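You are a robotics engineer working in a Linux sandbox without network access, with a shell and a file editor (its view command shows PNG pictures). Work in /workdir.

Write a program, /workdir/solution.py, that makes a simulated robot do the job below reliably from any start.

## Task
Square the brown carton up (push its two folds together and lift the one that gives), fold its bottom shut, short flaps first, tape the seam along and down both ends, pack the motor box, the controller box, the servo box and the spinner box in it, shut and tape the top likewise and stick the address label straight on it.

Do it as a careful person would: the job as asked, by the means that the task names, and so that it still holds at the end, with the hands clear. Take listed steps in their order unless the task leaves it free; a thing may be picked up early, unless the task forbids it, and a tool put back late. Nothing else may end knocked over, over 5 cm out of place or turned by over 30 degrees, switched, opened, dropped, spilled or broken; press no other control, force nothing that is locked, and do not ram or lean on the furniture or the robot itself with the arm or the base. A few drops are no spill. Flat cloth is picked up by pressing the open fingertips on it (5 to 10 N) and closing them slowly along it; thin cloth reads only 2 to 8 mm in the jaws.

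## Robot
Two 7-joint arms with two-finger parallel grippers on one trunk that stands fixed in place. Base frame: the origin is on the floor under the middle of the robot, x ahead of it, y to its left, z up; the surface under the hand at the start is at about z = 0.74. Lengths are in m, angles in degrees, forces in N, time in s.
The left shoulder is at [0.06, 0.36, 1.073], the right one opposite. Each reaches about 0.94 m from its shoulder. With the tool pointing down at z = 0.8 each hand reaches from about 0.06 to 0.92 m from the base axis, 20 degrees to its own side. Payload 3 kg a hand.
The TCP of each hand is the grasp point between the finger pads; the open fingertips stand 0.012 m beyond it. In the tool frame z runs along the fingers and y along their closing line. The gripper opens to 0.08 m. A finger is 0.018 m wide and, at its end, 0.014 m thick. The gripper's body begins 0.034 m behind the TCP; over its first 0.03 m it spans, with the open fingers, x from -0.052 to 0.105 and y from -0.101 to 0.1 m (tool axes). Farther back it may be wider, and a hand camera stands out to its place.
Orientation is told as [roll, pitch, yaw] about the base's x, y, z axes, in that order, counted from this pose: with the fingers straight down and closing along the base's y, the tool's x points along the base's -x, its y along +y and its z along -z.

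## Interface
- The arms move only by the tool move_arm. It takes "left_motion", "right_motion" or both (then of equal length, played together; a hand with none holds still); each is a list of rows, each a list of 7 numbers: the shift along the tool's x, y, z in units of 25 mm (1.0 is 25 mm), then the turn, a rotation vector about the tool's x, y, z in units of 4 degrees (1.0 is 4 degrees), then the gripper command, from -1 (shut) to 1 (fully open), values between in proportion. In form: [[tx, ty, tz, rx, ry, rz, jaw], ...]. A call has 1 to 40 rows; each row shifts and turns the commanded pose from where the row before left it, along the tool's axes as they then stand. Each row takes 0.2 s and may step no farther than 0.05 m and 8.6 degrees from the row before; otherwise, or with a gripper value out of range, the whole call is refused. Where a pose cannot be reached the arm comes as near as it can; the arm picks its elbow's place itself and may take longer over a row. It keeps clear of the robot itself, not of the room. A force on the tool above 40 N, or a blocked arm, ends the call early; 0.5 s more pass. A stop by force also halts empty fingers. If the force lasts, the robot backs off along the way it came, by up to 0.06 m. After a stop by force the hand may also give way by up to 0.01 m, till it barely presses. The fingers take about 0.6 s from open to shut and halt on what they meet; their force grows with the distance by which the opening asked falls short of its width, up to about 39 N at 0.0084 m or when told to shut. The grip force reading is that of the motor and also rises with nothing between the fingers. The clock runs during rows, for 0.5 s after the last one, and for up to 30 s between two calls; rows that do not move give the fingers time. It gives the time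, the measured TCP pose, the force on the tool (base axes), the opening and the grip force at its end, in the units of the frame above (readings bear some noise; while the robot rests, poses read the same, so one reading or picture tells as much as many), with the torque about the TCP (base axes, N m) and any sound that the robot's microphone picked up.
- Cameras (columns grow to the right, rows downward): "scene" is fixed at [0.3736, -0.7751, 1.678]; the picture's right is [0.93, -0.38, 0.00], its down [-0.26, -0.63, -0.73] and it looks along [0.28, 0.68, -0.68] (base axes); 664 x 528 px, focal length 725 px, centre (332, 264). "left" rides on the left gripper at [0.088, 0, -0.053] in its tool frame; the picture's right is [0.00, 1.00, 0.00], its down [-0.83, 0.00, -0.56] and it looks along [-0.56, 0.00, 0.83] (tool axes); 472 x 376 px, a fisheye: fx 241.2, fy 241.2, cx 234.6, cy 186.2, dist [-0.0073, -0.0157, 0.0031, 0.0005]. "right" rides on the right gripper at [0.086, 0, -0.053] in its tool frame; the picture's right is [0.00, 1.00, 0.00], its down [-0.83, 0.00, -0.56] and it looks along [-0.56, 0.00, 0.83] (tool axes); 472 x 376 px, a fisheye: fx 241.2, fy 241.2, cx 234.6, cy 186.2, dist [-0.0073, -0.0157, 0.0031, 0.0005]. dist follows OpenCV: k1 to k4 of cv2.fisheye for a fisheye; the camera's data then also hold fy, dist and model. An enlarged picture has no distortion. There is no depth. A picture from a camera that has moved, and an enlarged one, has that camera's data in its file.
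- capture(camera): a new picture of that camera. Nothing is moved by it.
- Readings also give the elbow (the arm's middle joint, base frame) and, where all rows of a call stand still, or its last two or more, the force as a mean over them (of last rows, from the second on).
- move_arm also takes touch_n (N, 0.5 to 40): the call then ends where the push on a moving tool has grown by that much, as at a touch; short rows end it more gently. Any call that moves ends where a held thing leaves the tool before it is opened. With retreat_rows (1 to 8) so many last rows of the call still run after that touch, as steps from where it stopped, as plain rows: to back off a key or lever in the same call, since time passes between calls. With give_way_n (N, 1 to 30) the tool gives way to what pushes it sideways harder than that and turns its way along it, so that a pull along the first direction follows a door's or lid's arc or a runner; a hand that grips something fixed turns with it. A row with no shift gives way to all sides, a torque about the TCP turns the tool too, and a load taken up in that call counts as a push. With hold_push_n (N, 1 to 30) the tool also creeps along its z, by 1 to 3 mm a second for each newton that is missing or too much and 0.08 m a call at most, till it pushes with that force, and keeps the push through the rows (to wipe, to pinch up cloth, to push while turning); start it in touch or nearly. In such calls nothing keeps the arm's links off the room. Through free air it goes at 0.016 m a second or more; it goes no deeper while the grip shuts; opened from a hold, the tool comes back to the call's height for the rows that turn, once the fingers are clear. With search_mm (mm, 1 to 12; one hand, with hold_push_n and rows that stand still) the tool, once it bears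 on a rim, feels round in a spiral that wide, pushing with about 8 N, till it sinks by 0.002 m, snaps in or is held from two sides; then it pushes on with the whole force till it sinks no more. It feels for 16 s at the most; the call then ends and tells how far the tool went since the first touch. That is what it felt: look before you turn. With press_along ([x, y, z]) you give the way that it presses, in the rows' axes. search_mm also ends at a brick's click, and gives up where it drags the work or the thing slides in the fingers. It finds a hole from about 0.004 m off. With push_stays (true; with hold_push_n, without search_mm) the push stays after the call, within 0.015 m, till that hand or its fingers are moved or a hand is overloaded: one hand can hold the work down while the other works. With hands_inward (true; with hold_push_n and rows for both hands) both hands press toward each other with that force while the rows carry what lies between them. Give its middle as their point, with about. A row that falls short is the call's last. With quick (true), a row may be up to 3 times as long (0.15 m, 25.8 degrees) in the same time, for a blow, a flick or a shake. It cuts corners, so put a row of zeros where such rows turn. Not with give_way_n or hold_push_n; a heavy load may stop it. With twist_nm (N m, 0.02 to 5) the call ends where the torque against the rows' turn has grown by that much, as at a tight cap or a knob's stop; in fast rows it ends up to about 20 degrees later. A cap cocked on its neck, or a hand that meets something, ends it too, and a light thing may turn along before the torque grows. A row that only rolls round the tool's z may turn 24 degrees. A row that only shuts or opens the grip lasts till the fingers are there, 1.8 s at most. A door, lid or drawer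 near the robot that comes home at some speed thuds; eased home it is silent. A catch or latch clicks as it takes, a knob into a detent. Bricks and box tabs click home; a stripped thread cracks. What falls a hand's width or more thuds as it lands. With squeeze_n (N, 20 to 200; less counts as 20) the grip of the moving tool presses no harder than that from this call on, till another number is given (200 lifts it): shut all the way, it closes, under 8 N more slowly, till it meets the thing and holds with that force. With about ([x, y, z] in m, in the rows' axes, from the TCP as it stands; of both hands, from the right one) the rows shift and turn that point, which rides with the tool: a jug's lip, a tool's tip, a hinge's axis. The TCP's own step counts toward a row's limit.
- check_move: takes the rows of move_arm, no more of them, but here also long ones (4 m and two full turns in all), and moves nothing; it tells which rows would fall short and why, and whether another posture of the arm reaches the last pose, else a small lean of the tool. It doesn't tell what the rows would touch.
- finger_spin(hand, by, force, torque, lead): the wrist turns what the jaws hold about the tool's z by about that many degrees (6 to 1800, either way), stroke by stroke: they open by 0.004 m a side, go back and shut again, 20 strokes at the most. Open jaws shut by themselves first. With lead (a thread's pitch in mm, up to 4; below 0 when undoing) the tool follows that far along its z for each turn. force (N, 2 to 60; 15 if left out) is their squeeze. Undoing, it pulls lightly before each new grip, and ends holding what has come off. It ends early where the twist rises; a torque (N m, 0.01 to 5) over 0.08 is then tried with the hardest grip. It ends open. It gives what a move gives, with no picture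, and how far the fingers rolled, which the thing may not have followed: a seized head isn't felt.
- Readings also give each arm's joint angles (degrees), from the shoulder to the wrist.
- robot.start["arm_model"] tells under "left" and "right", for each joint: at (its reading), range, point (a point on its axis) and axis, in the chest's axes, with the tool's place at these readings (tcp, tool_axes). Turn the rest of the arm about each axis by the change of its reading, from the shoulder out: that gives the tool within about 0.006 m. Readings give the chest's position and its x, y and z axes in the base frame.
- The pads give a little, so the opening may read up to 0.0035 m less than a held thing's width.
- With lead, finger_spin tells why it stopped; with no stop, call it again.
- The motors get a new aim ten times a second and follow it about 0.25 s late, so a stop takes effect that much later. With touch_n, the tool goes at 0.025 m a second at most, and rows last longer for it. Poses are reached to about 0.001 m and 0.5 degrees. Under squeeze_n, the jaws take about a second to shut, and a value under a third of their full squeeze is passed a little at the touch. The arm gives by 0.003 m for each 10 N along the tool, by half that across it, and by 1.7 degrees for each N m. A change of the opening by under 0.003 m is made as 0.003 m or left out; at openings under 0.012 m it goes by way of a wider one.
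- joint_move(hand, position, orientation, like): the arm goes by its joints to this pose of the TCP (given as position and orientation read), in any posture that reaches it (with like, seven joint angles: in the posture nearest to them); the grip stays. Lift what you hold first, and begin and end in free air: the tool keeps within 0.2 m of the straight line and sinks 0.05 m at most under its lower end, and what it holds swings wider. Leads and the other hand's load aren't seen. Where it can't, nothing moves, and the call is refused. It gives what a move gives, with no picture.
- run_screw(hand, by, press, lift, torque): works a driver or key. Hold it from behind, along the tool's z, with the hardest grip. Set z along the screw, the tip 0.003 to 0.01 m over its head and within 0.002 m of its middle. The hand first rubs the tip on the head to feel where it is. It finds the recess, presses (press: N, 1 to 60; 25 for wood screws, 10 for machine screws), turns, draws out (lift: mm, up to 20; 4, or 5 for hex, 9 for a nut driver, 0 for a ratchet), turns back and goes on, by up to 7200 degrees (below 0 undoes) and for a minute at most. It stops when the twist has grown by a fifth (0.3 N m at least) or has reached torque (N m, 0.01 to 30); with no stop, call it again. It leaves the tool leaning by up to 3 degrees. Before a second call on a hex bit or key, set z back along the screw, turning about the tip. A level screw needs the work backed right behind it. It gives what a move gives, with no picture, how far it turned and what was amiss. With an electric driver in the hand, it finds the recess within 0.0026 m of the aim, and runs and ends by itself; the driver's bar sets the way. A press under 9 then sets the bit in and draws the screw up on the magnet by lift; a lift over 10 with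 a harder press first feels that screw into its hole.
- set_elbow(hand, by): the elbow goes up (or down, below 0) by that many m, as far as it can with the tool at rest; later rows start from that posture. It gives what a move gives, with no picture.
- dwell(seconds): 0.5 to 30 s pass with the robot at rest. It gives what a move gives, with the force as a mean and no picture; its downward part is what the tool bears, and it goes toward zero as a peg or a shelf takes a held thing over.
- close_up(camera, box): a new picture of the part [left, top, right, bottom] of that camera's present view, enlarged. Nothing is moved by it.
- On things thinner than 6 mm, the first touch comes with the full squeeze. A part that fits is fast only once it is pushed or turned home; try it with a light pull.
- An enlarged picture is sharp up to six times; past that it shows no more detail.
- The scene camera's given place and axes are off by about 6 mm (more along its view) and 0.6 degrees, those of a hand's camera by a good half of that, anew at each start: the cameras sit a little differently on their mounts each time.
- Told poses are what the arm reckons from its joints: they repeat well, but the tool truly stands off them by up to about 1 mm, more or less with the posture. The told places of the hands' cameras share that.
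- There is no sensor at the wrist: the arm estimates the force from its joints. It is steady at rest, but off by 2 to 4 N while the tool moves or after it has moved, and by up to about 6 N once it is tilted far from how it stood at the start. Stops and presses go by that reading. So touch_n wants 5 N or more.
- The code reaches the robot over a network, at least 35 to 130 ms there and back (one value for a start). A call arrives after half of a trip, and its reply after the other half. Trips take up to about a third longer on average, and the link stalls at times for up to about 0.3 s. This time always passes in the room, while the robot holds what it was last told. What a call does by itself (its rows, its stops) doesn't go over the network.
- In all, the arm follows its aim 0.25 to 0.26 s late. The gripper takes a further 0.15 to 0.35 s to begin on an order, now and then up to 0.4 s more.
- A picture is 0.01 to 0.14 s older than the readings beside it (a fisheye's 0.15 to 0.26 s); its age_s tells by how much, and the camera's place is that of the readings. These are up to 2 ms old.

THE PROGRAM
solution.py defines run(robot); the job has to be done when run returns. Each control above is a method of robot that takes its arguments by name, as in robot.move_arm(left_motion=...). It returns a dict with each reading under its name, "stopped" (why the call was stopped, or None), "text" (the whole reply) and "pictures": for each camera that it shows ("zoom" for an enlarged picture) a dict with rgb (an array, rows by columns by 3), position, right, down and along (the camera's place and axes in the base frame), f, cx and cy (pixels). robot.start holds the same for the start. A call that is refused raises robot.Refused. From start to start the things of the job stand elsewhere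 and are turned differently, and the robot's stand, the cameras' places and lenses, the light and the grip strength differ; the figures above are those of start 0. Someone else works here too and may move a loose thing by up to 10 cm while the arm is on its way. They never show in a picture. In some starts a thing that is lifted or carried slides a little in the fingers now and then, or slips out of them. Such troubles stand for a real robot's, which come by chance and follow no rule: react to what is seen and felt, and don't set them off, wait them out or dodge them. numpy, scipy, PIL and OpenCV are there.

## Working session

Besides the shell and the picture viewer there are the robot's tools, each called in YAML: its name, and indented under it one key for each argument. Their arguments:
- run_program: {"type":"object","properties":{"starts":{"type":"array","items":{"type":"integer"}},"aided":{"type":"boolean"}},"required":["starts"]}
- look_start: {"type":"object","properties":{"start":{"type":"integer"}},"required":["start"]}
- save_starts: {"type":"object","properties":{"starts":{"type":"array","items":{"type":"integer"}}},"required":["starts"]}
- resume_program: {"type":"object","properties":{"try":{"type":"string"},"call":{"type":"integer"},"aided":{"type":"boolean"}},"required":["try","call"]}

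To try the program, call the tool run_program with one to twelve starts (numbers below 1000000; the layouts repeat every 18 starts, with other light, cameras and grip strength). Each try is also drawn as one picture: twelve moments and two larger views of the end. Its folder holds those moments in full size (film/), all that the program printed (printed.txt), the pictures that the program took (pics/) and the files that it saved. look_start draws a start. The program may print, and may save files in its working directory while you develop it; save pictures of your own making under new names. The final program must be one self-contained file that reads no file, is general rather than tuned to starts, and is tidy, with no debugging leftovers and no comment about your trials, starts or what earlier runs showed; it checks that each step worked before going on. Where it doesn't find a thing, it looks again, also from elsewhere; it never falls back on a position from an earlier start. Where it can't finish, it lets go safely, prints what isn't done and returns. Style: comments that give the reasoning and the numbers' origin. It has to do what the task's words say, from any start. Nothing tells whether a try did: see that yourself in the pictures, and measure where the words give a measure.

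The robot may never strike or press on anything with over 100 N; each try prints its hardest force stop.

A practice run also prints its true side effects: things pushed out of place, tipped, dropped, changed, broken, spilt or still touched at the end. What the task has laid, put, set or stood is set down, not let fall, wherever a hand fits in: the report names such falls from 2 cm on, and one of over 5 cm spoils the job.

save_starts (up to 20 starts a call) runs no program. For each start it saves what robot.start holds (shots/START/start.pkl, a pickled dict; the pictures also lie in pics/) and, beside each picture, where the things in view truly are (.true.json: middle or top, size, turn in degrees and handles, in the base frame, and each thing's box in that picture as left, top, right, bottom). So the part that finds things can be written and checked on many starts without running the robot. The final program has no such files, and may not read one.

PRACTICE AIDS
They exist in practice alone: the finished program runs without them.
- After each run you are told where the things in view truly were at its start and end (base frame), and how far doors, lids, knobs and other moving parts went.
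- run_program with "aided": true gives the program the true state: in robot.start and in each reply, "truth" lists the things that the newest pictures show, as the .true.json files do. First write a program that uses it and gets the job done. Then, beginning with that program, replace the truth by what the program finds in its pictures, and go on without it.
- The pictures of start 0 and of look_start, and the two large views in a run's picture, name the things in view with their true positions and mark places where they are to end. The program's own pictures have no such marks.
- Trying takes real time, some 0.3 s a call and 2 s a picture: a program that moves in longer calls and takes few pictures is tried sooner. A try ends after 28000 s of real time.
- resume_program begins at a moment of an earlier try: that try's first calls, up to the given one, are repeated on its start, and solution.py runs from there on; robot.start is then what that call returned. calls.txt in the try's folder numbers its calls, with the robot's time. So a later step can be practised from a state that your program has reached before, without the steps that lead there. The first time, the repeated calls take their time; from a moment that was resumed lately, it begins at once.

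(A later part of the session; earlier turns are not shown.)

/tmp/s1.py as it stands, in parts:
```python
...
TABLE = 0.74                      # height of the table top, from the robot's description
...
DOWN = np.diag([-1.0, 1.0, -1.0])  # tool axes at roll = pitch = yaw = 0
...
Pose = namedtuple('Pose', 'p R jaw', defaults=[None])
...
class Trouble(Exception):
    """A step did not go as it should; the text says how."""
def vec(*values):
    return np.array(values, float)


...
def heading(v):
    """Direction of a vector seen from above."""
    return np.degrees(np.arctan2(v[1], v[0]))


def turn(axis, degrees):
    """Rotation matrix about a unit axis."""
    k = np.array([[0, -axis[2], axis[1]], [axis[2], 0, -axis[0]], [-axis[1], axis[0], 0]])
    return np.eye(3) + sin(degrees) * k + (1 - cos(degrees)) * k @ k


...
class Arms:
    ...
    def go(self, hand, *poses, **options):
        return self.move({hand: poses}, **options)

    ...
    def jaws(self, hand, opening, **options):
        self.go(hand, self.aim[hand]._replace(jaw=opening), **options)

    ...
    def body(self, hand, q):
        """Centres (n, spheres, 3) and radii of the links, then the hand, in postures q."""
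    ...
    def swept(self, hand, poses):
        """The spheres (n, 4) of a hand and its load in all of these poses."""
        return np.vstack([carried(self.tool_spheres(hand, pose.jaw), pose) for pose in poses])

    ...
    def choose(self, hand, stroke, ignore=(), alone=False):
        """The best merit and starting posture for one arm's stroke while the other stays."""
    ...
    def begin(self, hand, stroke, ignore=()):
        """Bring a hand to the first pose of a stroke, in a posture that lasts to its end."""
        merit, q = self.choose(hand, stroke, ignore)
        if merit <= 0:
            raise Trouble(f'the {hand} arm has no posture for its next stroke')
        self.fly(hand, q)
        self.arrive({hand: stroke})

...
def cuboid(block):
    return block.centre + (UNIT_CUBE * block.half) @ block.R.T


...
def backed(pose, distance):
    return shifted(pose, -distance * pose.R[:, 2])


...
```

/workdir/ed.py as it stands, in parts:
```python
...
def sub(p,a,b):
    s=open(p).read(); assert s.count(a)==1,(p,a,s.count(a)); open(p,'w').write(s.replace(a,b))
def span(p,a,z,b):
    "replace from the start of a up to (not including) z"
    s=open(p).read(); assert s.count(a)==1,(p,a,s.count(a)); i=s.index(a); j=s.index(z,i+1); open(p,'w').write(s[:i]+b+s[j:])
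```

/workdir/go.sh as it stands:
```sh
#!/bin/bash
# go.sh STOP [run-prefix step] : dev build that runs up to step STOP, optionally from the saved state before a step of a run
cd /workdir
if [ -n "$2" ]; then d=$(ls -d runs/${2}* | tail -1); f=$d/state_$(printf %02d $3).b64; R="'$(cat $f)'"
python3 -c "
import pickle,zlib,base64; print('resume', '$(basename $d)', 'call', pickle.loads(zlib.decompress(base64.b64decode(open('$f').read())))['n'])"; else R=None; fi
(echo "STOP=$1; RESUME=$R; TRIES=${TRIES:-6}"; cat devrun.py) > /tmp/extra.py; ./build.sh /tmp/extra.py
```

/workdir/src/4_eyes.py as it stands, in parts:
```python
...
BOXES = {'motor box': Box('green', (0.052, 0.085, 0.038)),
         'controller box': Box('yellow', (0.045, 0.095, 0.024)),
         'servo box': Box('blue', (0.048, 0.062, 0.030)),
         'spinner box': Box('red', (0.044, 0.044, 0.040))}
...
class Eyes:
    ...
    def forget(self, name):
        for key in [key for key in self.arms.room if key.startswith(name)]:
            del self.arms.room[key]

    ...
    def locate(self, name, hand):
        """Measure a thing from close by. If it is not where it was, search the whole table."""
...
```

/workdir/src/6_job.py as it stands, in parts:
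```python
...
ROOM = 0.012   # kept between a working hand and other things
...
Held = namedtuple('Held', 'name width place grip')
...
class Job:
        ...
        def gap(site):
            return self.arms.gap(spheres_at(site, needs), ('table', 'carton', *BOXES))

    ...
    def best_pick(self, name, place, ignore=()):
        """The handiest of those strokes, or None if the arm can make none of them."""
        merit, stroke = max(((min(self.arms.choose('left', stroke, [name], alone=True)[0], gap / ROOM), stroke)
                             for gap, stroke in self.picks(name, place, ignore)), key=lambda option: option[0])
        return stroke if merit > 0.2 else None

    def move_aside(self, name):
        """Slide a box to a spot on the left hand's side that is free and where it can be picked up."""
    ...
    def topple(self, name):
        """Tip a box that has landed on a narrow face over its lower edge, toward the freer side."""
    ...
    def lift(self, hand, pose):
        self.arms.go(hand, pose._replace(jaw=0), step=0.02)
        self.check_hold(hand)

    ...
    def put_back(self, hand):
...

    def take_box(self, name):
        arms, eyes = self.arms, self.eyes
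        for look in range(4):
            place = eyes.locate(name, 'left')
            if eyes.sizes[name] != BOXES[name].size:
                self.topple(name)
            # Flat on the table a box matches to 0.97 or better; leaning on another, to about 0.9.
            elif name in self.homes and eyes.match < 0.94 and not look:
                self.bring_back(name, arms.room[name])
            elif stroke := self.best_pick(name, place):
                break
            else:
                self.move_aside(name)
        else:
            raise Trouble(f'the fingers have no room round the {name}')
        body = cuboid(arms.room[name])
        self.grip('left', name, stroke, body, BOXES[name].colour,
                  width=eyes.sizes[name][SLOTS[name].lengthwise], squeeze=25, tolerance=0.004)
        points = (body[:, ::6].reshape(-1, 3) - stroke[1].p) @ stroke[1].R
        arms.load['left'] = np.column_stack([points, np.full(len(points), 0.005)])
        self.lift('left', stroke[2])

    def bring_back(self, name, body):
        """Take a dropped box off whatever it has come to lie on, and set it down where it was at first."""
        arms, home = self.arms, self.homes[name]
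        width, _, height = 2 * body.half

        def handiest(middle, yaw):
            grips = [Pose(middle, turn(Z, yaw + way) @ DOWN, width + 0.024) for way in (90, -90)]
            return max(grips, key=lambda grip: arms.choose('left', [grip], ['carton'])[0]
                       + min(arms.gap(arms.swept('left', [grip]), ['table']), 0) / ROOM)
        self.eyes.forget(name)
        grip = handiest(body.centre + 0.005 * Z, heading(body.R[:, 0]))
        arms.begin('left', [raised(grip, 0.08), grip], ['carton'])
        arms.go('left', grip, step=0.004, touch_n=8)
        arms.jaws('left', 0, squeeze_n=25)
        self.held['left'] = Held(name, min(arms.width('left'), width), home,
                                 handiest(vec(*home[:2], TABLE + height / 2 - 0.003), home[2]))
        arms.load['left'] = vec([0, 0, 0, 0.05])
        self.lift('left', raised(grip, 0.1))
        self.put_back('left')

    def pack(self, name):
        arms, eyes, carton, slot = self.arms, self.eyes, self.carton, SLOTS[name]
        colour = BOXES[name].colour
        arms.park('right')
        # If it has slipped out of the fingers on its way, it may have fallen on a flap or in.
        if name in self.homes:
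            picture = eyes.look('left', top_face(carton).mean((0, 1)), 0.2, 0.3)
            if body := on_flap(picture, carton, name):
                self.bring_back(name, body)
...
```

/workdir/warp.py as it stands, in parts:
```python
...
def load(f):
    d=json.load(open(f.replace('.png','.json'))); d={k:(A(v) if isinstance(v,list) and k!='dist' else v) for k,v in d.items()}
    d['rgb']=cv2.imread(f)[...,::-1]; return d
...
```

```bash
cd /workdir; cat src/1_geometry.py | sed -n 1,135p; grep -n "BOXES = " -B3 -A12 src/*.py | head -50; grep -n "SLOTS = " -B8 -A25 src/5_strokes.py
```

```text
"""Square up a flat carton, tape its bottom, pack four boxes, tape its top and label it.

The file has four parts: geometry, the arms (kinematics and planning), sight, and the job.
Lengths are in m, angles in degrees, forces in N, all in the robot's base frame.
"""
from collections import namedtuple
from contextlib import suppress
from itertools import product

import cv2
import numpy as np
from scipy.spatial.transform import Rotation

# ======================================================================================
# Geometry
# ======================================================================================

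X, Y, Z = np.eye(3)
TABLE = 0.74                      # height of the table top, from the robot's description
SIDE = {'left': 1, 'right': -1}   # sign of y on each hand's own side
OTHER = {'left': 'right', 'right': 'left'}
OPEN = 0.08                       # the gripper's full opening
TIP = 0.012                       # the fingertips stand this far beyond the TCP
HALF_FINGER = 0.009               # half a finger's width
DOWN = np.diag([-1.0, 1.0, -1.0])  # tool axes at roll = pitch = yaw = 0

# A pose of the TCP: place, tool axes as columns, and opening (None: as it is).
Pose = namedtuple('Pose', 'p R jaw', defaults=[None])
# A cuboid: middle, axes as columns, half sizes.
Block = namedtuple('Block', 'centre R half')


class Trouble(Exception):
    """A step did not go as it should; the text says how."""


def vec(*values):
    return np.array(values, float)


def unit(v):
    return np.asarray(v, float) / np.linalg.norm(v)


def sin(degrees):
    return np.sin(np.radians(degrees))


def cos(degrees):
    return np.cos(np.radians(degrees))


def wrap(angle, period=360):
    return (angle + period / 2) % period - period / 2


def heading(v):
    """Direction of a vector seen from above."""
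    return np.degrees(np.arctan2(v[1], v[0]))


def turn(axis, degrees):
    """Rotation matrix about a unit axis."""
    k = np.array([[0, -axis[2], axis[1]], [axis[2], 0, -axis[0]], [-axis[1], axis[0], 0]])
    return np.eye(3) + sin(degrees) * k + (1 - cos(degrees)) * k @ k


def frame(z, x):
    """Axes with the given z, and an x as near to the given one as that allows."""
    z = unit(z)
    x = unit(x - z * (z @ x))
    return np.column_stack([x, np.cross(z, x), z])


def turn_between(a, b):
    """Rotation vector in degrees, in a's own axes, that takes axes a to axes b."""
    return Rotation.from_matrix(a.T @ b).as_rotvec(degrees=True)


def shifted(pose, by, jaw=None):
    return Pose(pose.p + by, pose.R, pose.jaw if jaw is None else jaw)


def placed(points, place):
    """Points, given about the origin at yaw 0, moved to place = (x, y, yaw)."""
    return points @ turn(Z, place[2]).T + vec(place[0], place[1], 0)


def at(place, poses):
    """The same for a list of poses."""
    return [Pose(placed(pose.p, place), turn(Z, place[2]) @ pose.R, pose.jaw) for pose in poses]


def steps_between(a, b, step, swing):
    """How many rows it takes from pose a to pose b with no row over step m or swing degrees."""
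    need = max(np.linalg.norm(b.p - a.p) / step, np.linalg.norm(turn_between(a.R, b.R)) / swing)
    return max(1, int(np.ceil(need - 1e-6)))


def between(a, b, count):
    """count evenly spaced poses after a, ending at b."""
    swing = turn_between(a.R, b.R)
    jaw = a.jaw if b.jaw is None else b.jaw
    return [Pose(a.p + (b.p - a.p) * t,
                 a.R @ Rotation.from_rotvec(swing * t, degrees=True).as_matrix(), jaw)
            for t in np.arange(1, count + 1) / count]


def upright_block(x, y, yaw, size, foot=TABLE):
    """A cuboid of this size that stands at the height foot."""
    half = np.asarray(size, float) / 2
    return Block(vec(x, y, foot + half[2]), turn(Z, yaw), half)


def distance_to(block, points):
    """Distance of points (..., 3) from a block's surface, negative inside."""
    beyond = np.abs((points - block.centre) @ block.R) - block.half
    return np.linalg.norm(np.maximum(beyond, 0), axis=-1) + np.minimum(beyond.max(-1), 0)


def clearance(blocks, centres, radii):
    """Least gap between the blocks and each set of spheres (..., spheres, 3)."""
    gap = np.full(centres.shape[:-2], 1.0)
    for block in blocks:
        gap = np.minimum(gap, (distance_to(block, centres) - radii).min(-1))
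    return gap


def sphere_gap(a, a_radii, b, b_radii):
    """Least gap between two sets of spheres (..., spheres, 3)."""
    squares = ((a * a).sum(-1)[..., :, None] + (b * b).sum(-1)[..., None, :]
               - 2 * a @ np.swapaxes(b, -1, -2))
    return (np.sqrt(np.maximum(squares, 0)) - a_radii[:, None] - b_radii).min((-1, -2))


src/4_eyes.py-1-# ---- the things, measured on them ----
src/4_eyes.py-2-
src/4_eyes.py-3-Box = namedtuple('Box', 'colour size')   # size: width, length, height
src/4_eyes.py:4:BOXES = {'motor box': Box('green', (0.052, 0.085, 0.038)),
src/4_eyes.py-5-         'controller box': Box('yellow', (0.045, 0.095, 0.024)),
src/4_eyes.py-6-         'servo box': Box('blue', (0.048, 0.062, 0.030)),
src/4_eyes.py-7-         'spinner box': Box('red', (0.044, 0.044, 0.040))}
src/4_eyes.py-8-
src/4_eyes.py-9-# The carton: half its length and width between the middles of the walls, and its flaps.
src/4_eyes.py-10-HALF_LONG, HALF_WIDE, WALL, FLAP, BOARD = 0.112, 0.077, 0.097, 0.075, 0.0035
src/4_eyes.py-11-OUTER_LONG, OUTER_WIDE = HALF_LONG + BOARD / 2, HALF_WIDE + BOARD / 2
src/4_eyes.py-12-SLOT = 0.003           # a flap ends this far short of the corner
src/4_eyes.py-13-SHORT_DROP = 0.004     # the short flaps' creases lie this much nearer the middle than the long
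src/4_eyes.py-14-RIM_ON_FLAPS = TABLE + FLAP + WALL   # height of the long creases while it stands on open flaps
src/4_eyes.py-15-RIM_ON_BOTTOM = TABLE + 0.098        # and once it stands on its shut bottom
src/4_eyes.py-16-
208-
209-# The gripper's body is 0.2 m long in a carton of 0.22 m, and the short flaps need 75 mm at each
210-# end, so the boxes go in two stacks across the middle. For each: its y there, the box that it
211-# goes on, whether the jaws span its length, how far from its middle toward the hand's camera
212-# (that is, -y) it is held, and how far below its top.
213-# The servo box passes the controller box with 7 mm to spare if both touch their walls, so they
214-# are aimed 1 mm into them. It is held high, since the hand's back comes down on that stack.
215-Slot = namedtuple('Slot', 'y below lengthwise offset depth')
216:SLOTS = {'motor box': Slot(0.031, None, False, 0.029, 0.006),
217-         'controller box': Slot(0.029, 'motor box', False, 0.028, 0.006),
218-         'servo box': Slot(-0.0525, None, True, -0.014, 0.0),
219-         'spinner box': Slot(-0.051, 'servo box', False, -0.005, 0.006)}
220-CARTON_FLOOR = TABLE + BOARD
221-
222-
223-def box_pose(slot, foot, height, jaw):
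224-    """The hand on a box that stands at the origin, with the jaws along x.
225-
226-    It leans by 15 degrees, which keeps its camera above the carton's rim."""
227-    return Pose(vec(0, -slot.offset, foot + height - slot.depth),
228-                frame(vec(0, -sin(15), -cos(15)), -Y), jaw)
229-
230-
231-def label_pose(x, y, z, pitch, side, jaw):
232-    """Fingertips at a place, one above the other, pointing along +x and down by pitch."""
233-    return fingertips(vec(x, y, z), frame(vec(cos(pitch), 0, -sin(pitch)), side * Y), jaw)
234-
235-
236-def peel_stroke(side):
237-    """Come round the label's free edge; pinch it, bent up in line with the jaws; peel it up.
238-
239-    The jaws' plane passes 4 mm above the feeder's hard lip, so the pinch lifts the label off it."""
240-    x, z = -0.029, LABEL_Z + 0.0135
241-    return ([label_pose(x + dx, 0, z + dz, 35, side, 0.03)
```

```bash
cd /workdir; cat src/2_arms.py
```

```text
# ======================================================================================
# The arms
# ======================================================================================

# Joint ranges and link offsets, as robot.start["arm_model"] gives them. Each offset leads
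# from a joint to the next (the last to the TCP), in the axes of the link between them.
RANGES = vec([-164, 164], [-99, 99], [-164, 164], [6, 174], [-164, 164], [-33, 179], [-209, 119])
LINKS = vec([0, 0, 0], [0, 0, 0.316], [0.0825, 0, 0], [-0.0825, 0, 0.384], [0, 0, 0],
            [-0.088, 0, 0.107], [0, 0, 0.1])
SHOULDERS = {hand: vec(0.06, 0.36 * side, 1.073) for hand, side in SIDE.items()}

# Spheres that cover the right arm's links, sized from its pictures: link, x, y, z, radius.
# The left arm is its mirror image. Link 7 stands for the tool frame. The first five, up to
# the elbow, are the upper arm.
LINK_SPHERES = vec(
    [1, 0, 0, 0.12, 0.065], [1, 0, 0, 0.21, 0.065], [2, 0.02, 0.02, -0.02, 0.07],
    [3, 0, 0.05, 0, 0.065], [3, 0, -0.05, 0, 0.065], [3, -0.06, -0.02, 0.05, 0.065],
    [3, -0.0825, 0, 0.12, 0.06], [4, 0, 0, -0.2, 0.06], [4, 0, 0.055, -0.14, 0.045],
    [4, 0, 0.08, -0.07, 0.045], [4, 0, 0.075, 0, 0.06], [5, 0, -0.005, 0, 0.06],
    [5, -0.088, 0, 0.01, 0.055], [5, -0.07, 0, -0.035, 0.055], [7, 0, 0, -0.14, 0.048],
    [7, 0.045, 0.045, -0.128, 0.038])
UPPER_ARM = 5
# The same for the gripper's body, the block behind it and its camera (tool frame).
HAND_SPHERES = vec(
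    *[[0, y, z, 0.023] for y in np.linspace(-0.08, 0.08, 7) for z in (-0.055, -0.086)],
    [-0.032, 0.012, -0.063, 0.023], [-0.032, -0.012, -0.063, 0.023],
    [0.052, 0, -0.078, 0.02], [0.092, 0, -0.066, 0.019])

FLIGHT_GAP = 0.025   # room kept in free flight: covers the spheres' and the sighting errors
STIFFNESS = 3000     # N/m of an arm along its tool, from the robot's description
LEVER = 0.3          # m that one radian counts as, where turns and shifts are weighed together


def hand_spheres(jaw):
    """x, y, z, radius of the spheres that cover a hand with this opening (tool frame)."""
    fingers = [[0, side * (jaw / 2 + out), z, radius] for side in (1, -1)
               for out, z, radius in ((0.007, 0.003, 0.009), (0.014, -0.02, 0.014))]
    return np.vstack([HAND_SPHERES, fingers])


def carried(spheres, pose):
    """Spheres given in a pose's own axes, in the base frame."""
    return np.column_stack([pose.p + spheres[:, :3] @ pose.R.T, spheres[:, 3]])


def chain(hand, q):
    """Origins (n, 8, 3) and axes (n, 8, 3, 3) of the seven links and the tool, for postures q."""
    count = len(q)
    origins, axes = np.empty((count, 8, 3)), np.empty((count, 8, 3, 3))
    p, R = np.tile(SHOULDERS[hand], (count, 1)), np.tile(np.eye(3), (count, 1, 1))
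    cosines, sines = cos(q)[..., None], sin(q)[..., None]
    for i in range(7):
        # Odd joints bend about y; even ones roll about z, in mirrored sense on the two arms.
        a, b, s = (2, 0, sines[:, i]) if i % 2 else (0, 1, -SIDE[hand] * sines[:, i])
        first, second = R[..., a].copy(), R[..., b].copy()
        R[..., a] = cosines[:, i] * first + s * second
        R[..., b] = cosines[:, i] * second - s * first
        origins[:, i], axes[:, i] = p, R
        p = p + R @ LINKS[i]
    origins[:, 7], axes[:, 7] = p, R
    return origins, axes


def jacobian(hand, origins, axes):
    joints = np.where((np.arange(7) % 2 == 1)[:, None], axes[:, :7, :, 1],
                      -SIDE[hand] * axes[:, :7, :, 2])
    shifts = np.cross(joints, origins[:, 7:] - origins[:, :7])
    return np.swapaxes(np.concatenate([shifts, LEVER * joints], -1), 1, 2)


def pursue(hand, q, pose, rounds):
    """Move postures q to a pose by least joint motion, as the arm itself does along rows.

    Returns the new postures and by how much each misses the pose."""
    for i in range(rounds + 1):
        origins, axes = chain(hand, q)
        swing = Rotation.from_matrix(pose.R @ np.swapaxes(axes[:, 7], 1, 2)).as_rotvec()
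        miss = np.hstack([pose.p - origins[:, 7], LEVER * swing])
        if i == rounds:
            return q, np.linalg.norm(miss, axis=1)
        J = jacobian(hand, origins, axes)
        Jt = np.swapaxes(J, 1, 2)
        dq = np.degrees(Jt @ np.linalg.solve(J @ Jt + 1e-4 * np.eye(6), miss[..., None]))[..., 0]
        q = np.clip(q + dq / np.maximum(1, np.abs(dq).max(1, keepdims=True) / 25), *RANGES.T)


class Arms:
    """Drives the two arms and keeps them off what is known of the room."""

    def __init__(self, robot):
        self.robot = robot
        self.reading = robot.start
        self.random = np.random.default_rng(0)
        # The robot keeps its commanded pose between calls, and with it any preload.
        self.aim = {hand: self.pose(hand)._replace(jaw=OPEN) for hand in SIDE}
        self.load = {hand: np.empty((0, 4)) for hand in SIDE}   # spheres of what a hand holds
        self.room = {'table': Block(vec(0.7, 0, TABLE - 0.5), np.eye(3), vec(1, 1.5, 0.5)),
                     'mast': upright_block(-0.08, 0, 0, (0.16, 0.16, 1.2))}
        for hand, shoulder in SHOULDERS.items():
            self.room[hand + ' column'] = upright_block(*shoulder[:2], 0, (0.15, 0.15, 0.36))

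    # ---- readings ----

    def pose(self, hand):
        R = Rotation.from_euler('xyz', self.reading[hand + '_orientation'], degrees=True)
        return Pose(vec(*self.reading[hand + '_position']), R.as_matrix() @ DOWN, self.width(hand))

    def width(self, hand):
        return self.reading[hand + '_gripper_width']

    def force(self, hand):
        return vec(*self.reading[hand + '_wrist_force'])

    def joints(self, hand):
        return vec(*self.reading[hand + '_joint angles'])

    def call(self, control, **arguments):
        reply = getattr(self.robot, control)(**arguments)
        if 'left_position' in reply:
            self.reading = reply
        return reply

    def wait(self, seconds):
        self.call('dwell', seconds=seconds)

    def settle(self, hand):
        """After a stop the robot's commanded pose is wherever the hand has come to be."""
        self.aim[hand] = self.pose(hand)._replace(jaw=self.aim[hand].jaw)

    # ---- straight motion ----

    def move(self, ways, step=0.04, swing=8, **options):
        """Take hands through their lists of poses, in step with each other.

        step and swing bound a row of 0.2 s. Returns whether the touch asked for in the
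        options ended the motion; any other stop raises Trouble."""
        rows = {hand: [self.aim[hand]] for hand in ways}
        for goals in zip(*ways.values()):
            count = max(steps_between(rows[hand][-1], goal, step, swing)
                        for hand, goal in zip(ways, goals))
            for hand, goal in zip(ways, goals):
                rows[hand] += between(rows[hand][-1], goal, count)
        for first in range(0, len(rows[hand]) - 1, 40):
            motions = {}
            for hand, poses in rows.items():
                part = poses[first:first + 41]
                motions[hand + '_motion'] = [
                    [*map(float, a.R.T @ (b.p - a.p) / 0.025),
                     *map(float, turn_between(a.R, b.R) / 4),
                     float(np.clip(2 * b.jaw / OPEN - 1, -1, 1))] for a, b in zip(part, part[1:])]
            try:
                reply = self.call('move_arm', **motions, **options)
            except self.robot.Refused as refusal:
                raise Trouble(f'a motion was refused: {refusal}') from None
            why = reply['stopped'] or ('out of reach' in reply['text'] and 'out of reach')
            for hand, poses in rows.items():
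                self.aim[hand] = poses[first:first + 41][-1]
                if why or 'hold_push_n' in options:
                    self.settle(hand)
            if why and 'touch_n' in options and 'changed by' in why:
                return True
            if why:
                raise Trouble(why)
        return False

    def go(self, hand, *poses, **options):
        return self.move({hand: poses}, **options)

    def nudge(self, hand, by, **options):
        return self.go(hand, shifted(self.aim[hand], by), **options)

    def jaws(self, hand, opening, **options):
        self.go(hand, self.aim[hand]._replace(jaw=opening), **options)

    def press(self, hand, way, force, reach):
        """Creep from free air along a unit vector, reach m at most, till the push is force.

        Single readings at rest are steadier than the robot's own touch stop, and gentler."""
        start, free = self.aim[hand].p, self.force(hand)
        while (missing := force - (free - self.force(hand)) @ way) > 1.5:
            if (self.aim[hand].p - start) @ way > reach:
                raise Trouble(f'the {hand} hand feels nothing where it should press')
            self.nudge(hand, way * min(missing / STIFFNESS, 0.003))

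    def rub(self, hand, by, step, way, force, free):
        """Shift a hand while the robot keeps it pressed along a unit vector.

        The robot goes by its own reading, so the error that it had in free air is added."""
        self.nudge(hand, by, step=step, hold_push_n=float(max(force - free @ way, 1)),
                   press_along=(way @ self.aim[hand].R).tolist())

    # ---- what a posture would touch ----

    def tool_spheres(self, hand, jaw=None):
        own = hand_spheres(self.width(hand) if jaw is None else jaw)
        return np.vstack([own, self.load[hand]])

    def body(self, hand, q):
        """Centres (n, spheres, 3) and radii of the links, then the hand, in postures q."""
        tool = self.tool_spheres(hand)
        links = np.r_[LINK_SPHERES[:, 0].astype(int), [7] * len(tool)]
        spheres = np.vstack([LINK_SPHERES[:, 1:] * vec(1, -SIDE[hand], 1, 1), tool])
        origins, axes = chain(hand, q)
        centres = origins[:, links] + np.einsum('nsij,sj->nsi', axes[:, links], spheres[:, :3])
        return centres, spheres[:, 3]

    def blocks(self, ignore=()):
        return [block for name, block in self.room.items() if not name.startswith(tuple(ignore))]

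    def own_gap(self, centres, radii):
        """Gap between the hand with its load and the same arm's upper part."""
        hand = len(LINK_SPHERES) - 2
        return sphere_gap(centres[:, :UPPER_ARM], radii[:UPPER_ARM], centres[:, hand:], radii[hand:])

    def flight_gap(self, hand, q):
        """Least gap of the whole arm, in each posture, to the room and to the other arm."""
        centres, radii = self.body(hand, q)
        other = self.body(OTHER[hand], self.joints(OTHER[hand])[None])
        return np.min([clearance(self.blocks(), centres[:, 2:], radii[2:]),
                       sphere_gap(centres, radii, *other) - 0.01,
                       self.own_gap(centres, radii)], axis=0)

    def swept(self, hand, poses):
        """The spheres (n, 4) of a hand and its load in all of these poses."""
        return np.vstack([carried(self.tool_spheres(hand, pose.jaw), pose) for pose in poses])

    def gap(self, spheres, ignore=()):
        """Least gap of spheres (n, 4) to the things not ignored."""
        return float(clearance(self.blocks(ignore), spheres[:, :3], spheres[:, 3]))

    # ---- choosing postures ----

    def postures(self, hand, stroke, ignore=()):
        """Postures in which a stroke (a list of poses) can be begun, with a merit for each.

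        Each is followed through the stroke as the arm would. Merit 1 means ample room to
        joint limits, singularities and obstacles; under 0, the stroke cannot be made.
        Returns merits (n) and the postures at the stroke's poses (n, poses, 7), best first."""
        reach = stroke[0].p - SHOULDERS[hand]
        natural = vec(-SIDE[hand] * heading(reach), 25, 0, 110, 0, 60, -45)
        seeds = natural + vec(70, 50, 90, 45, 135, 45, 150) * self.random.uniform(-1, 1, (120, 7))
        q, miss = pursue(hand, np.vstack([self.joints(hand), seeds]), stroke[0], 25)
        path, at_poses = [q[miss < 5e-4]], [0]
        for a, b in zip(stroke, stroke[1:]):
            for pose in between(a, b, steps_between(a, b, 0.04, 12)):
                if len(path[-1]):
                    q, miss = pursue(hand, path[-1], pose, 3)
                    path = [earlier[miss < 0.002] for earlier in path + [q]]
            at_poses.append(len(path) - 1)
        path = np.stack(path, 1)
        if not len(path):
            return np.empty(0), path
        q = path.reshape(-1, 7)
        centres, radii = self.body(hand, q)
        links = slice(2, len(LINK_SPHERES))
        J = jacobian(hand, *chain(hand, q))
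        margins = np.stack([
            (np.minimum(q - RANGES[:, 0], RANGES[:, 1] - q).min(1) - 1) / 14,
            (140 - q[:, 5]) / 15,     # bent back farther, the hand's camera meets the forearm
            np.sqrt(np.linalg.eigvalsh(J @ np.swapaxes(J, 1, 2))[:, 0].clip(0)) / 0.07,
            clearance(self.blocks(ignore), centres[:, links], radii[links]) / 0.04,
            self.own_gap(centres, radii) / 0.04], -1).reshape(len(path), -1, 5).min(1).clip(max=1)
        # Among equals, take what is near the present posture and keeps the elbow high.
        detour = np.abs(path[:, 0] - self.joints(hand)).mean(1) + np.abs(path[:, 0, 2]) / 3
        merits = margins.min(1) * (0.7 + 0.3 * margins.mean(1)) * np.exp(-detour / 600)
        order = np.argsort(-merits)
        return merits[order], path[order][:, at_poses]

    def apart(self, hand, paths, other_paths):
        """Least gap (n, m) between the arms for each pairing of their paths of postures."""
        def spheres(arm, q):
            moments = np.linspace(0, q.shape[1] - 1, 12).round().astype(int)
            centres, radii = self.body(arm, q[:, moments].reshape(-1, 7))
            return centres.reshape(len(q), 12, -1, 3), radii
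        (a, a_radii), (b, b_radii) = spheres(hand, paths), spheres(OTHER[hand], other_paths)
        return sphere_gap(a[:, None], a_radii, b[None], b_radii).min(-1)

    def choose(self, hand, stroke, ignore=(), alone=False):
        """The best merit and starting posture for one arm's stroke while the other stays."""
        merits, paths = self.postures(hand, stroke, ignore)
        if not len(merits):
            return -1.0, None
        if not alone:
            gaps = self.apart(hand, paths, self.joints(OTHER[hand])[None, None])[:, 0]
            merits = np.minimum(merits, (gaps - 0.01) / 0.05 + 0.01 * merits)
        return merits.max(), paths[merits.argmax(), 0]

    def begin(self, hand, stroke, ignore=()):
        """Bring a hand to the first pose of a stroke, in a posture that lasts to its end."""
        merit, q = self.choose(hand, stroke, ignore)
        if merit <= 0:
            raise Trouble(f'the {hand} arm has no posture for its next stroke')
        self.fly(hand, q)
        self.arrive({hand: stroke})

    def arrive(self, strokes):
        """Make up the last millimetres after a flight, and give the fingers time to get there."""
        self.move({hand: [stroke[0]] * 3 for hand, stroke in strokes.items()})

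    def choose_both(self, strokes, ignore=()):
        """The best merit and starting postures for strokes that the two arms make together."""
        found = [self.postures(hand, strokes[hand], ignore) for hand in SIDE]
        if not all(len(merits) for merits, _ in found):
            return -1.0, None
        (left_merits, left), (right_merits, right) = [(m[:24], p[:24]) for m, p in found]
        own = np.minimum.outer(left_merits, right_merits)
        merits = (np.minimum(own, (self.apart('left', left, right) + 0.005) / 0.06)
                  + 0.02 * own * np.add.outer(left_merits, right_merits).clip(0))
        i, j = np.unravel_index(merits.argmax(), merits.shape)
        return merits[i, j], {'left': left[i, 0], 'right': right[j, 0]}

    def begin_both(self, strokes, ignore=()):
        merit, goals = self.choose_both(strokes, ignore)
        if merit <= 0:
            raise Trouble('the arms have no postures for their next stroke')
        # The arm whose goal is freer goes first; the other makes way if it has to.
        first = max(SIDE, key=lambda hand: self.flight_gap(hand, goals[hand][None])[0])
        if self.flight_gap(first, goals[first][None])[0] < 0.01:
            self.park(OTHER[first])
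        for hand in (first, OTHER[first]):
            self.fly(hand, goals[hand])
        self.arrive(strokes)

    def park(self, hand):
        """High above the table's near corner, out of the other arm's way."""
        self.begin(hand, [Pose(vec(0.45, 0.33 * SIDE[hand], 1.1), DOWN)])

    # ---- free flight ----

    def route(self, hand, start, goal):
        """Postures joined by straight, free joint motions (two random trees, then shortcuts)."""
        ends = self.flight_gap(hand, np.array([start, goal]))

        def free(a, b):
            q = np.linspace(a, b, int(np.abs(b - a).max() / 2.5) + 2)
            # Close to an end that is itself tight, it is enough not to come any nearer.
            allowed = np.minimum(*[gap - 0.002 + 0.0006 * np.abs(q - end).max(1)
                                   for gap, end in zip(ends, (start, goal))])
            return (self.flight_gap(hand, q) > allowed.clip(max=FLIGHT_GAP)).all()

        if free(start, goal):
            return [start, goal]
        trees = [[[start]], [[goal]]]     # each node is kept as its way from the root
        for attempt in range(2500):
            own, far = trees[attempt % 2], trees[1 - attempt % 2]
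            target = start + (goal - start) * self.random.uniform()
            target = target + self.random.normal(0, 25 + attempt / 20, 7)
            target = np.clip(target, RANGES[:, 0] + 5, RANGES[:, 1] - 5)
            way = min(own, key=lambda nodes: np.abs(nodes[-1] - target).sum())
            stride = target - way[-1]
            node = way[-1] + stride * min(1, self.random.uniform(10, 45) / np.abs(stride).max())
            if not free(way[-1], node):
                continue
            own.append(way + [node])
            rest = min(far, key=lambda nodes: np.abs(nodes[-1] - node).sum())
            if free(node, rest[-1]):
                nodes = (own[-1] + rest[::-1])[::-1 if attempt % 2 else 1]
                short, i = [start], 0
                while i < len(nodes) - 1:
                    i = next(j for j in range(len(nodes) - 1, i, -1)
                             if j == i + 1 or free(nodes[i], nodes[j]))
                    short.append(nodes[i])
                return short
        raise Trouble(f'the {hand} arm finds no free way')

    def fly(self, hand, goal):
        """Go to a posture by joint moves, each so short that the robot has no choice of path.

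        Where the robot refuses one, the rest is planned anew, in shorter strides."""
        for stride in (50, 25, 12):
            nodes = self.route(hand, self.joints(hand), goal)
            with suppress(self.robot.Refused):
                for a, b in zip(nodes, nodes[1:]):
                    for q in np.linspace(a, b, int(np.ceil(np.abs(b - a).max() / stride)) + 1)[1:]:
                        self.take_posture(hand, q)
                return
        raise Trouble(f'the robot refuses the way of the {hand} arm')

    def take_posture(self, hand, q):
        origins, axes = chain(hand, q[None])
        angles = Rotation.from_matrix(axes[0, 7] @ DOWN).as_euler('xyz', degrees=True)
        reply = self.call('joint_move', hand=hand, position=origins[0, 7].tolist(),
                          orientation=angles.tolist(), like=q.tolist())
        self.settle(hand)
        if reply['stopped']:
            raise Trouble(reply['stopped'])
```

```bash
cd /workdir; cat ed.py | head -20; cat drop.py; cat lg.sh; cat sm.sh; grep -n "def backed" -A4 src/*.py; grep -n "def on_flap" -A40 src/4_eyes.py
```

```text
A,S,E,K,J=['/workdir/src/'+n for n in ('2_arms.py','3_sight.py','4_eyes.py','5_strokes.py','6_job.py')]
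G='/workdir/src/1_geometry.py'
def sub(p,a,b):
    s=open(p).read(); assert s.count(a)==1,(p,a,s.count(a)); open(p,'w').write(s.replace(a,b))
def span(p,a,z,b):
    "replace from the start of a up to (not including) z"
    s=open(p).read(); assert s.count(a)==1,(p,a,s.count(a)); i=s.index(a); j=s.index(z,i+1); open(p,'w').write(s[:i]+b+s[j:])
#!/usr/bin/env python3
"""drop.py RUN STEP STOP 'DROPS dict' : dev build in which the first grip of the named boxes ends in a test drop.
DROPS: name -> (x, y, z, tilt about the jaws' line); x None: over its own place"""
import sys,subprocess
run,step,stop,drops=sys.argv[1:5]
subprocess.run(['./go.sh',stop,run,step])
open('solution.py','a').write('''
DROPS=%s
_take=Job.take_box
def _take2(s,name):
    _take(s,name)
    if name not in DROPS: return
    x,y,z,tilt=DROPS.pop(name); a=s.arms; P=a.aim['left']
    R=P.R@turn(Y,tilt)
    goal=Pose(vec(P.p[0] if x is None else x,P.p[1] if y is None else y,z),R,0)
    goal=max([goal._replace(R=turn(Z,w)@R) for w in range(0,360,45)],key=lambda g:min(a.choose('left',[raised(g,0.1),g])[0],a.gap(a.swept('left',[g,raised(g,0.1)]),['table'])*50)); a.begin('left',[raised(goal,0.1),goal],['carton']); a.go('left',goal,step=0.02)
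    print('TEST DROP',name); a.jaws('left',OPEN); a.wait(1); a.nudge('left',0.08*Z); a.jaws('left',0); a.wait(1)
    s.check_hold('left')
Job.take_box=_take2
'''%drops)
#!/bin/bash
# lg.sh RUN : terse log
grep -v '^  \[[0-9]*\][jdm].*| [a-z=0-9 -]*$' $(ls -d runs/$1* | tail -1)/log.txt | grep -v '^  \[[0-9]*\]j\|^carton\|changed by as much' | sed 's/; the commanded pose[^|]*//; s/ q[-0-9,]* / /' | cut -c1-${W:-130}
#!/bin/bash
# sm.sh NNN : one-screen summary of all starts of a run
for d in $(ls -d runs/${1}* | sort -t t -k3 -n); do echo "## $d: $(grep '^== ' $d/log.txt | tail -1 | cut -c1-40) $(tail -1 $d/log.txt | cut -c1-60)"
awk '/^== /{s=$2} /Trouble|FAILED|MOVED|JUMP|REFUSED|leant|thud|askew/{print "  s" s ": " $0}' $d/log.txt | grep -v '^  s\(7\|9\|1[0-9]\): .*JUMP \(motor\|contr\|servo\|spinner\)([56][0-9][0-9],-\?[0-9]\?[0-9],' | sed 's/; the commanded pose[^|]*//; s/ q[-0-9,]* / /; s/stopped in row//' | cut -c1-${W:-150} | awk '!seen[$0]++' | head -${N:-6}; done
src/5_strokes.py:19:def backed(pose, distance):
src/5_strokes.py-20-    return shifted(pose, -distance * pose.R[:, 2])
src/5_strokes.py-21-
src/5_strokes.py-22-
src/5_strokes.py-23-def fingertips(place, R, jaw):
160:def on_flap(picture, carton, name):
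161-    """The block of a box that lies on a spread long flap, or None."""
162-    for flap in placed(carton_faces(carton), carton.place)[[7, 10]]:
163-        body = upright_block(0, 0, 0, BOXES[name].size, flap[:, 2].mean())
164-        match, _, place = search([picture], BOXES[name].colour, [cuboid(body)], (flap.mean(0), 0.12))
165-        if match > 0.6 and picture.cover(placed(cuboid(body), place), picture.draw(flap[None])) > 0.3:
166-            return moved_block(body, place)
167-    return None
168-
169-
170-def shows_tape(picture, carton, x, down):
171-    """Whether both halves of the seam differ in colour from the card beside them at this point.
172-
173-    Card differs from card by about 0.01 in these terms, and tape by 0.04 even under glare."""
174-    def colour(y):
175-        patch = vec(*product([-0.003, 0, 0.003], np.linspace(y - 0.005, y + 0.005, 7)))
176-        along, across = patch.T
177-        points = np.column_stack([x + across * sin(carton.shear) + (0 if down else along), across,
178-                                  top_of(carton) - down + (along if down else 0 * along)])
179-        uv = picture.project(placed(points, carton.place))
180-        hue, saturation = sample(picture.hue, uv), sample(picture.saturation, uv)
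181-        return vec(np.mean(saturation * cos(hue)), np.mean(saturation * sin(hue)))
182-    return all(np.linalg.norm(colour(side * 0.009) - colour(side * 0.045)) > 0.022 for side in (1, -1))
183-
184-
185-def label_axes(pose, side):
186-    """At the fingertips that hold the label: x along it, z out of its printed face."""
187-    return Pose(pose.p + TIP * pose.R[:, 2], pose.R @ vec([0, side, 0], [0, 0, side], [1, 0, 0]))
188-
189-
190-def fit_label(picture, carton, shape, guess, spread):
191-    """Fit the label as a pale patch before the carton's top; None if it is not there."""
192-    top = picture.draw(top_face(carton))
193-    brown = np.median(picture.saturation[top & picture.seen])
194-    pale = picture.mask(top & picture.seen & (picture.saturation < brown / 2), 0.24)
195-    found = fit(guess, spread, [(picture, pale, shape)])
196-    print('fit_label', found, picture.cover(shape(found), pale), picture.agreement(shape(found), pale))  # DEV
197-    seen = picture.cover(shape(found), pale) > 0.85 and picture.agreement(shape(found), pale) > 0.6
198-    return found if seen else None
199-
200-
```

```bash
cd /workdir; python3 - <<'EOF'
from ed import *
span(J,"    def take_box(self, name):","        body = cuboid(arms.room[name])",'''    def take_box(self, name):
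        arms, eyes = self.arms, self.eyes
        for look in range(4):
            place = eyes.locate(name, 'left')
            dropped = name in self.homes and not look
            if eyes.sizes[name] != BOXES[name].size:
                self.topple(name)
            # Flat on the table a box matches to 0.97 or better; leaning on another, to about 0.9.
            elif (eyes.match > 0.94 or not dropped) and (stroke := self.best_pick(name, place)):
                break
            elif dropped:
                self.bring_back(name, arms.room[name])
            else:
                self.move_aside(name)
        else:
            raise Trouble(f'the fingers have no room round the {name}')
''')
span(J,"    def bring_back(self, name, body):","    def pack(self, name):",'''    def bring_back(self, name, body):
        """Take a dropped box from wherever it has come to lie, and set it down where it was at first."""
        arms, home = self.arms, self.homes[name]
        width, _, height = 2 * body.half

        def handiest(middle, yaw, leans):
            options = []
            for way, lean in product((90, -90), leans):
                grip = Pose(middle, turn(Z, yaw + way) @ DOWN @ turn(Y, lean), width + 0.024)
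                merit = (arms.choose('left', [grip], ['carton'])[0] - abs(lean) / 200
                         + min(arms.gap(arms.swept('left', [grip]), ['table']), 0) / ROOM)
                options.append((merit, grip, lean))
            return max(options, key=lambda option: option[0])[1:]
        self.eyes.forget(name)
        grip, lean = handiest(body.centre + 0.005 * Z, heading(body.R[:, 0]), (0, 25, -25))
        down, _ = handiest(vec(*home[:2], TABLE + height / 2 + 0.002), home[2], [lean])
        arms.begin('left', [backed(grip, 0.08), grip], ['carton'])
        arms.go('left', grip, step=0.004, touch_n=8)
        arms.jaws('left', 0, squeeze_n=25)
        self.held['left'] = Held(name, min(arms.width('left'), width), home, down)
        arms.load['left'] = vec([0, 0, 0, 0.05])
        self.lift('left', backed(grip, 0.1))
        self.put_back('left')

''')
EOF
grep -n "TABLE + height / 2" src/6_job.py
```

```text
217:        outline = footprint(width / 2, length / 2, [TABLE + height / 2])
728:        down, _ = handiest(vec(*home[:2], TABLE + height / 2 + 0.002), home[2], [lean])
```

```bash
cd /workdir; sed -i 's/TABLE + height \/ 2 + 0.002), home\[2\], \[lean\]/TABLE + height \/ 2 - 0.003), home[2], [lean]/' src/6_job.py; ./drop.py 081_start17 9 13 "{'motor box':(0.62,0.33,0.83,-55),'servo box':(0.62,0.33,0.81,-55),'spinner box':(0.6,0.13,0.96,0),'controller box':(0.76,0.0,0.98,0)}"
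```

```text
resume 081_start17 call 344
```

resume_program:
  try: "081_start17"
  call: 344
  aided: true

```text
start 17: the program ran to its end; ended at 902 s after 240 calls; force stops 0; side effects: parcel controller was dropped, not set down; picture: runs/087_start17/film.png
truly, at the start (base frame, m): brown carton middle [0.593, 0.048, 0.742], turned -72.0 degrees; motor box middle [0.538, 0.244, 0.759], turned -178.0 degrees; brown carton inside top [0.553, 0.035, 0.818], turned -72.0 degrees; controller box middle [0.748, 0.262, 0.752], turned 102.0 degrees; servo box middle [0.483, 0.365, 0.755], turned 113.0 degrees; spinner box middle [0.701, 0.409, 0.76], turned 132.0 degrees; address label middle [0.87, 0.296, 0.815], turned -60.0 degrees; brown carton back wall middle [0.64, -0.094, 0.751], turned to 178.0 degrees (shut 90.0, open 0.0); brown carton back bottom flap middle [0.558, -0.121, 0.751], turned to 0.0 degrees (shut 90.0, open 0.0); brown carton front bottom flap middle [0.511, 0.021, 0.742], turned to 0.0 degrees (shut 90.0, open 0.0); brown carton left wall middle [0.582, 0.081, 0.748], turned to 2.0 degrees (shut 90.0, open 0.0); brown carton right wall middle [0.651, -0.128, 0.744], turned to 2.0 degrees (shut 90.0, open 0.0); brown carton left bottom flap middle [0.503, 0.055, 0.748], turned to 0.0 degrees (shut 90.0, open 0.0); brown carton right bottom flap middle [0.572, -0.154, 0.744], turned to -0.0 degrees (shut 90.0, open 0.0); brown carton back top flap middle [0.722, -0.067, 0.751], turned to 0.0 degrees (shut 90.0, open 0.0); brown carton front top flap middle [0.675, 0.075, 0.742], turned to 0.0 degrees (shut 90.0, open 0.0)
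truly, at the end (base frame, m): brown carton middle [0.589, -0.076, 0.79], turned 178.0 degrees; motor box middle [0.591, 0.032, 0.763], turned -2.0 degrees; controller box middle [0.761, 0.084, 0.762], turned 132.0 degrees; servo box middle [0.483, 0.365, 0.755], turned 113.0 degrees; spinner box middle [0.701, 0.409, 0.76], turned 132.0 degrees; address label middle [0.87, 0.296, 0.815], turned -60.0 degrees; brown carton front top flap middle [0.588, -0.113, 0.847], turned to -76.1 degrees (shut 90.0, open 0.0); brown carton back top flap middle [0.592, 0.114, 0.847], turned to -75.8 degrees (shut 90.0, open 0.0); brown carton right top flap middle [0.478, 0.005, 0.872], turned to -0.0 degrees (shut 90.0, open 0.0); brown carton back wall middle [0.59, 0.077, 0.79], turned to 92.2 degrees (shut 90.0, open 0.0); red tape gun middle [0.693, -0.349, 0.769], turned -5.0 degrees; brown carton right wall middle [0.478, 0.005, 0.79], turned to 87.8 degrees (shut 90.0, open 0.0)
truly, parts that move: brown carton back wall turns from 90 (shut) to 0 (open) degrees: 178 at the start, 92.2 to 178 on the way, 92.2 at the end; brown carton back bottom flap turns from 90 (shut) to 0 (open) degrees: 0 at the start, 0 to 90.4 on the way, 90.4 at the end; brown carton front bottom flap turns from 90 (shut) to 0 (open) degrees: 0 at the start, 0 to 90.4 on the way, 90.4 at the end; brown carton left wall turns from 90 (shut) to 0 (open) degrees: 2 at the start, 2 to 87.8 on the way, 87.8 at the end; brown carton right wall turns from 90 (shut) to 0 (open) degrees: 2 at the start, 2 to 87.8 on the way, 87.8 at the end; brown carton left bottom flap turns from 90 (shut) to 0 (open) degrees: 0 at the start, 0 to 96 on the way, 96 at the end; brown carton right bottom flap turns from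 90 (shut) to 0 (open) degrees: -0 at the start, -0 to 97.1 on the way, 97 at the end; brown carton back top flap turns from 90 (shut) to 0 (open) degrees: 0 at the start, -75.8 to 0 on the way, -75.8 at the end
```

```bash
cd /workdir; ./lg.sh 087 | tail -60
```

```text
== 9 pack the motor box (after call 344, t=569.7, real 0)
spot motor box 0.97 [  0.539   0.245 182.531] err 0.6,1.0,0.5
  [360]m L 537,275,922 F-0,1,-2 w51  |  motor@l(-33,-0,5)
TEST DROP motor box
  [366]m L 620,330,830 F1,-1,0 w80  |  motor(659,293,771,y-134,t17)
Trouble: the motor box has slipped out of the fingers.
inside green 0.0
spot motor box 0.91 [  0.661   0.297 226.04 ] err 1.5,4.2,0.0
  [394]m L 660,297,765 F-1,-0,0 w51  |  motor(661,297,771,y-133,t17)
  [395]m L 660,297,864 F-0,-1,-2 w51  |  motor@l(-1,-0,-6)
  [400]m L 538,245,764 F0,-2,-1 w76  |  motor@l(-4,-0,5)
  [401]m L 538,246,884 F-1,-0,-1 w76  |  motor(538,241,759,y-177,t0)
spot motor box 0.97 [  0.539   0.242 183.541] err 0.5,0.9,0.5
  [414]m L 536,272,923 F-0,1,-3 w51  |  motor@l(-33,-0,5)
  [421]m L 590,2,857 F0,-1,-0 w51  | C=589,-77,790,y178,t90
  [422]m L 590,2,779 F0,-0,-0 w51  | C=589,-76,790,y178,t90
  [424]m L 590,1,774 F0,-0,0 w68  |  motor@l(-33,0,3)
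  [425]m L 588,-14,976 F-0,-0,0 w68  |  motor(591,32,763,y-2,t0)
inside green 45.6
== 10 pack the controller box (after call 427, t=696.1, real 71)
spot controller box 0.99 [  0.749   0.262 103.07 ] err -0.1,1.4,0.1
  [441]m L 722,256,907 F-1,1,-0 w44  |  controller@l(-29,-0,-2)
TEST DROP controller box
[449]m L 761,0,980 F0,0,0 w80  heard: thud |  controller(761,83,763,y-48,t90)
  [450]d  |  controller(761,84,762,y132,t90)
Trouble: the controller box has slipped out of the fingers.
inside yellow 0.3
spot controller box 0.94 [  0.757   0.086 134.027] err -3.9,2.2,2.0
spot controller box 0.97 [  0.759   0.085 312.499] err -1.9,0.6,0.5
Trouble: there is no free way to slide the controller box.
inside yellow 0.0
spot controller box 0.96 [  0.759   0.084 312.253] err -1.9,0.3,0.3
spot controller box 0.94 [  0.759   0.084 312.104] err -1.8,0.3,0.1
Trouble: there is no free way to slide the controller box.
inside yellow 0.4
spot controller box 0.95 [  0.759   0.084 312.207] err -1.6,0.2,0.2
spot controller box 0.97 [  0.759   0.084 312.323] err -1.6,0.3,0.3
Trouble: there is no free way to slide the controller box.
inside yellow 0.3
spot controller box 0.97 [  0.759   0.084 312.456] err -1.8,0.3,0.5
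spot controller box 0.94 [  0.759   0.084 312.192] err -1.6,0.1,0.2
Trouble: there is no free way to slide the controller box.
inside yellow 2.4
spot controller box 0.95 [  0.759   0.084 312.178] err -1.7,0.0,0.2
spot controller box 0.94 [  0.759   0.084 312.207] err -1.6,0.0,0.2
Trouble: there is no free way to slide the controller box.
FAILED Trouble('6 attempts have failed') 
END 584 902.1 real 166
```

```bash
cd /workdir; python3 - <<'EOF'
from ed import *
span(J,"            dropped = name in self.homes and not look","        else:\n            raise Trouble(f'the fingers have no room",'''            dropped, flat = name in self.homes and not look, eyes.sizes[name] == BOXES[name].size
            # Flat on the table a box matches to 0.97 or better; leaning on another, to about 0.9.
            if flat and (eyes.match > 0.94 or not dropped) and (stroke := self.best_pick(name, place)):
                break
            if dropped:
                self.bring_back(name, arms.room[name])
            elif flat:
                self.move_aside(name)
            else:
                self.topple(name)
''')
sub(J,'''        grip, lean = handiest(body.centre + 0.005 * Z, heading(body.R[:, 0]), (0, 25, -25))
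        down, _ = handiest(vec(*home[:2], TABLE + height / 2 - 0.003), home[2], [lean])
''','''        above = max(0.005, height / 2 - 0.018)
        grip, lean = handiest(body.centre + above * Z, heading(body.R[:, 0]), (0, 25, -25))
        # Taken leaning, it meets the table up to 8 mm sooner or later.
        down, _ = handiest(vec(*home[:2], TABLE + height / 2 + above - 0.008), home[2], [lean])
''')
EOF
./drop.py 081_start17 9 13 "{'servo box':(0.62,0.33,0.81,-55),'spinner box':(0.6,0.13,0.96,0),'controller box':(0.76,0.0,0.98,0)}"
```

```text
resume 081_start17 call 344
```

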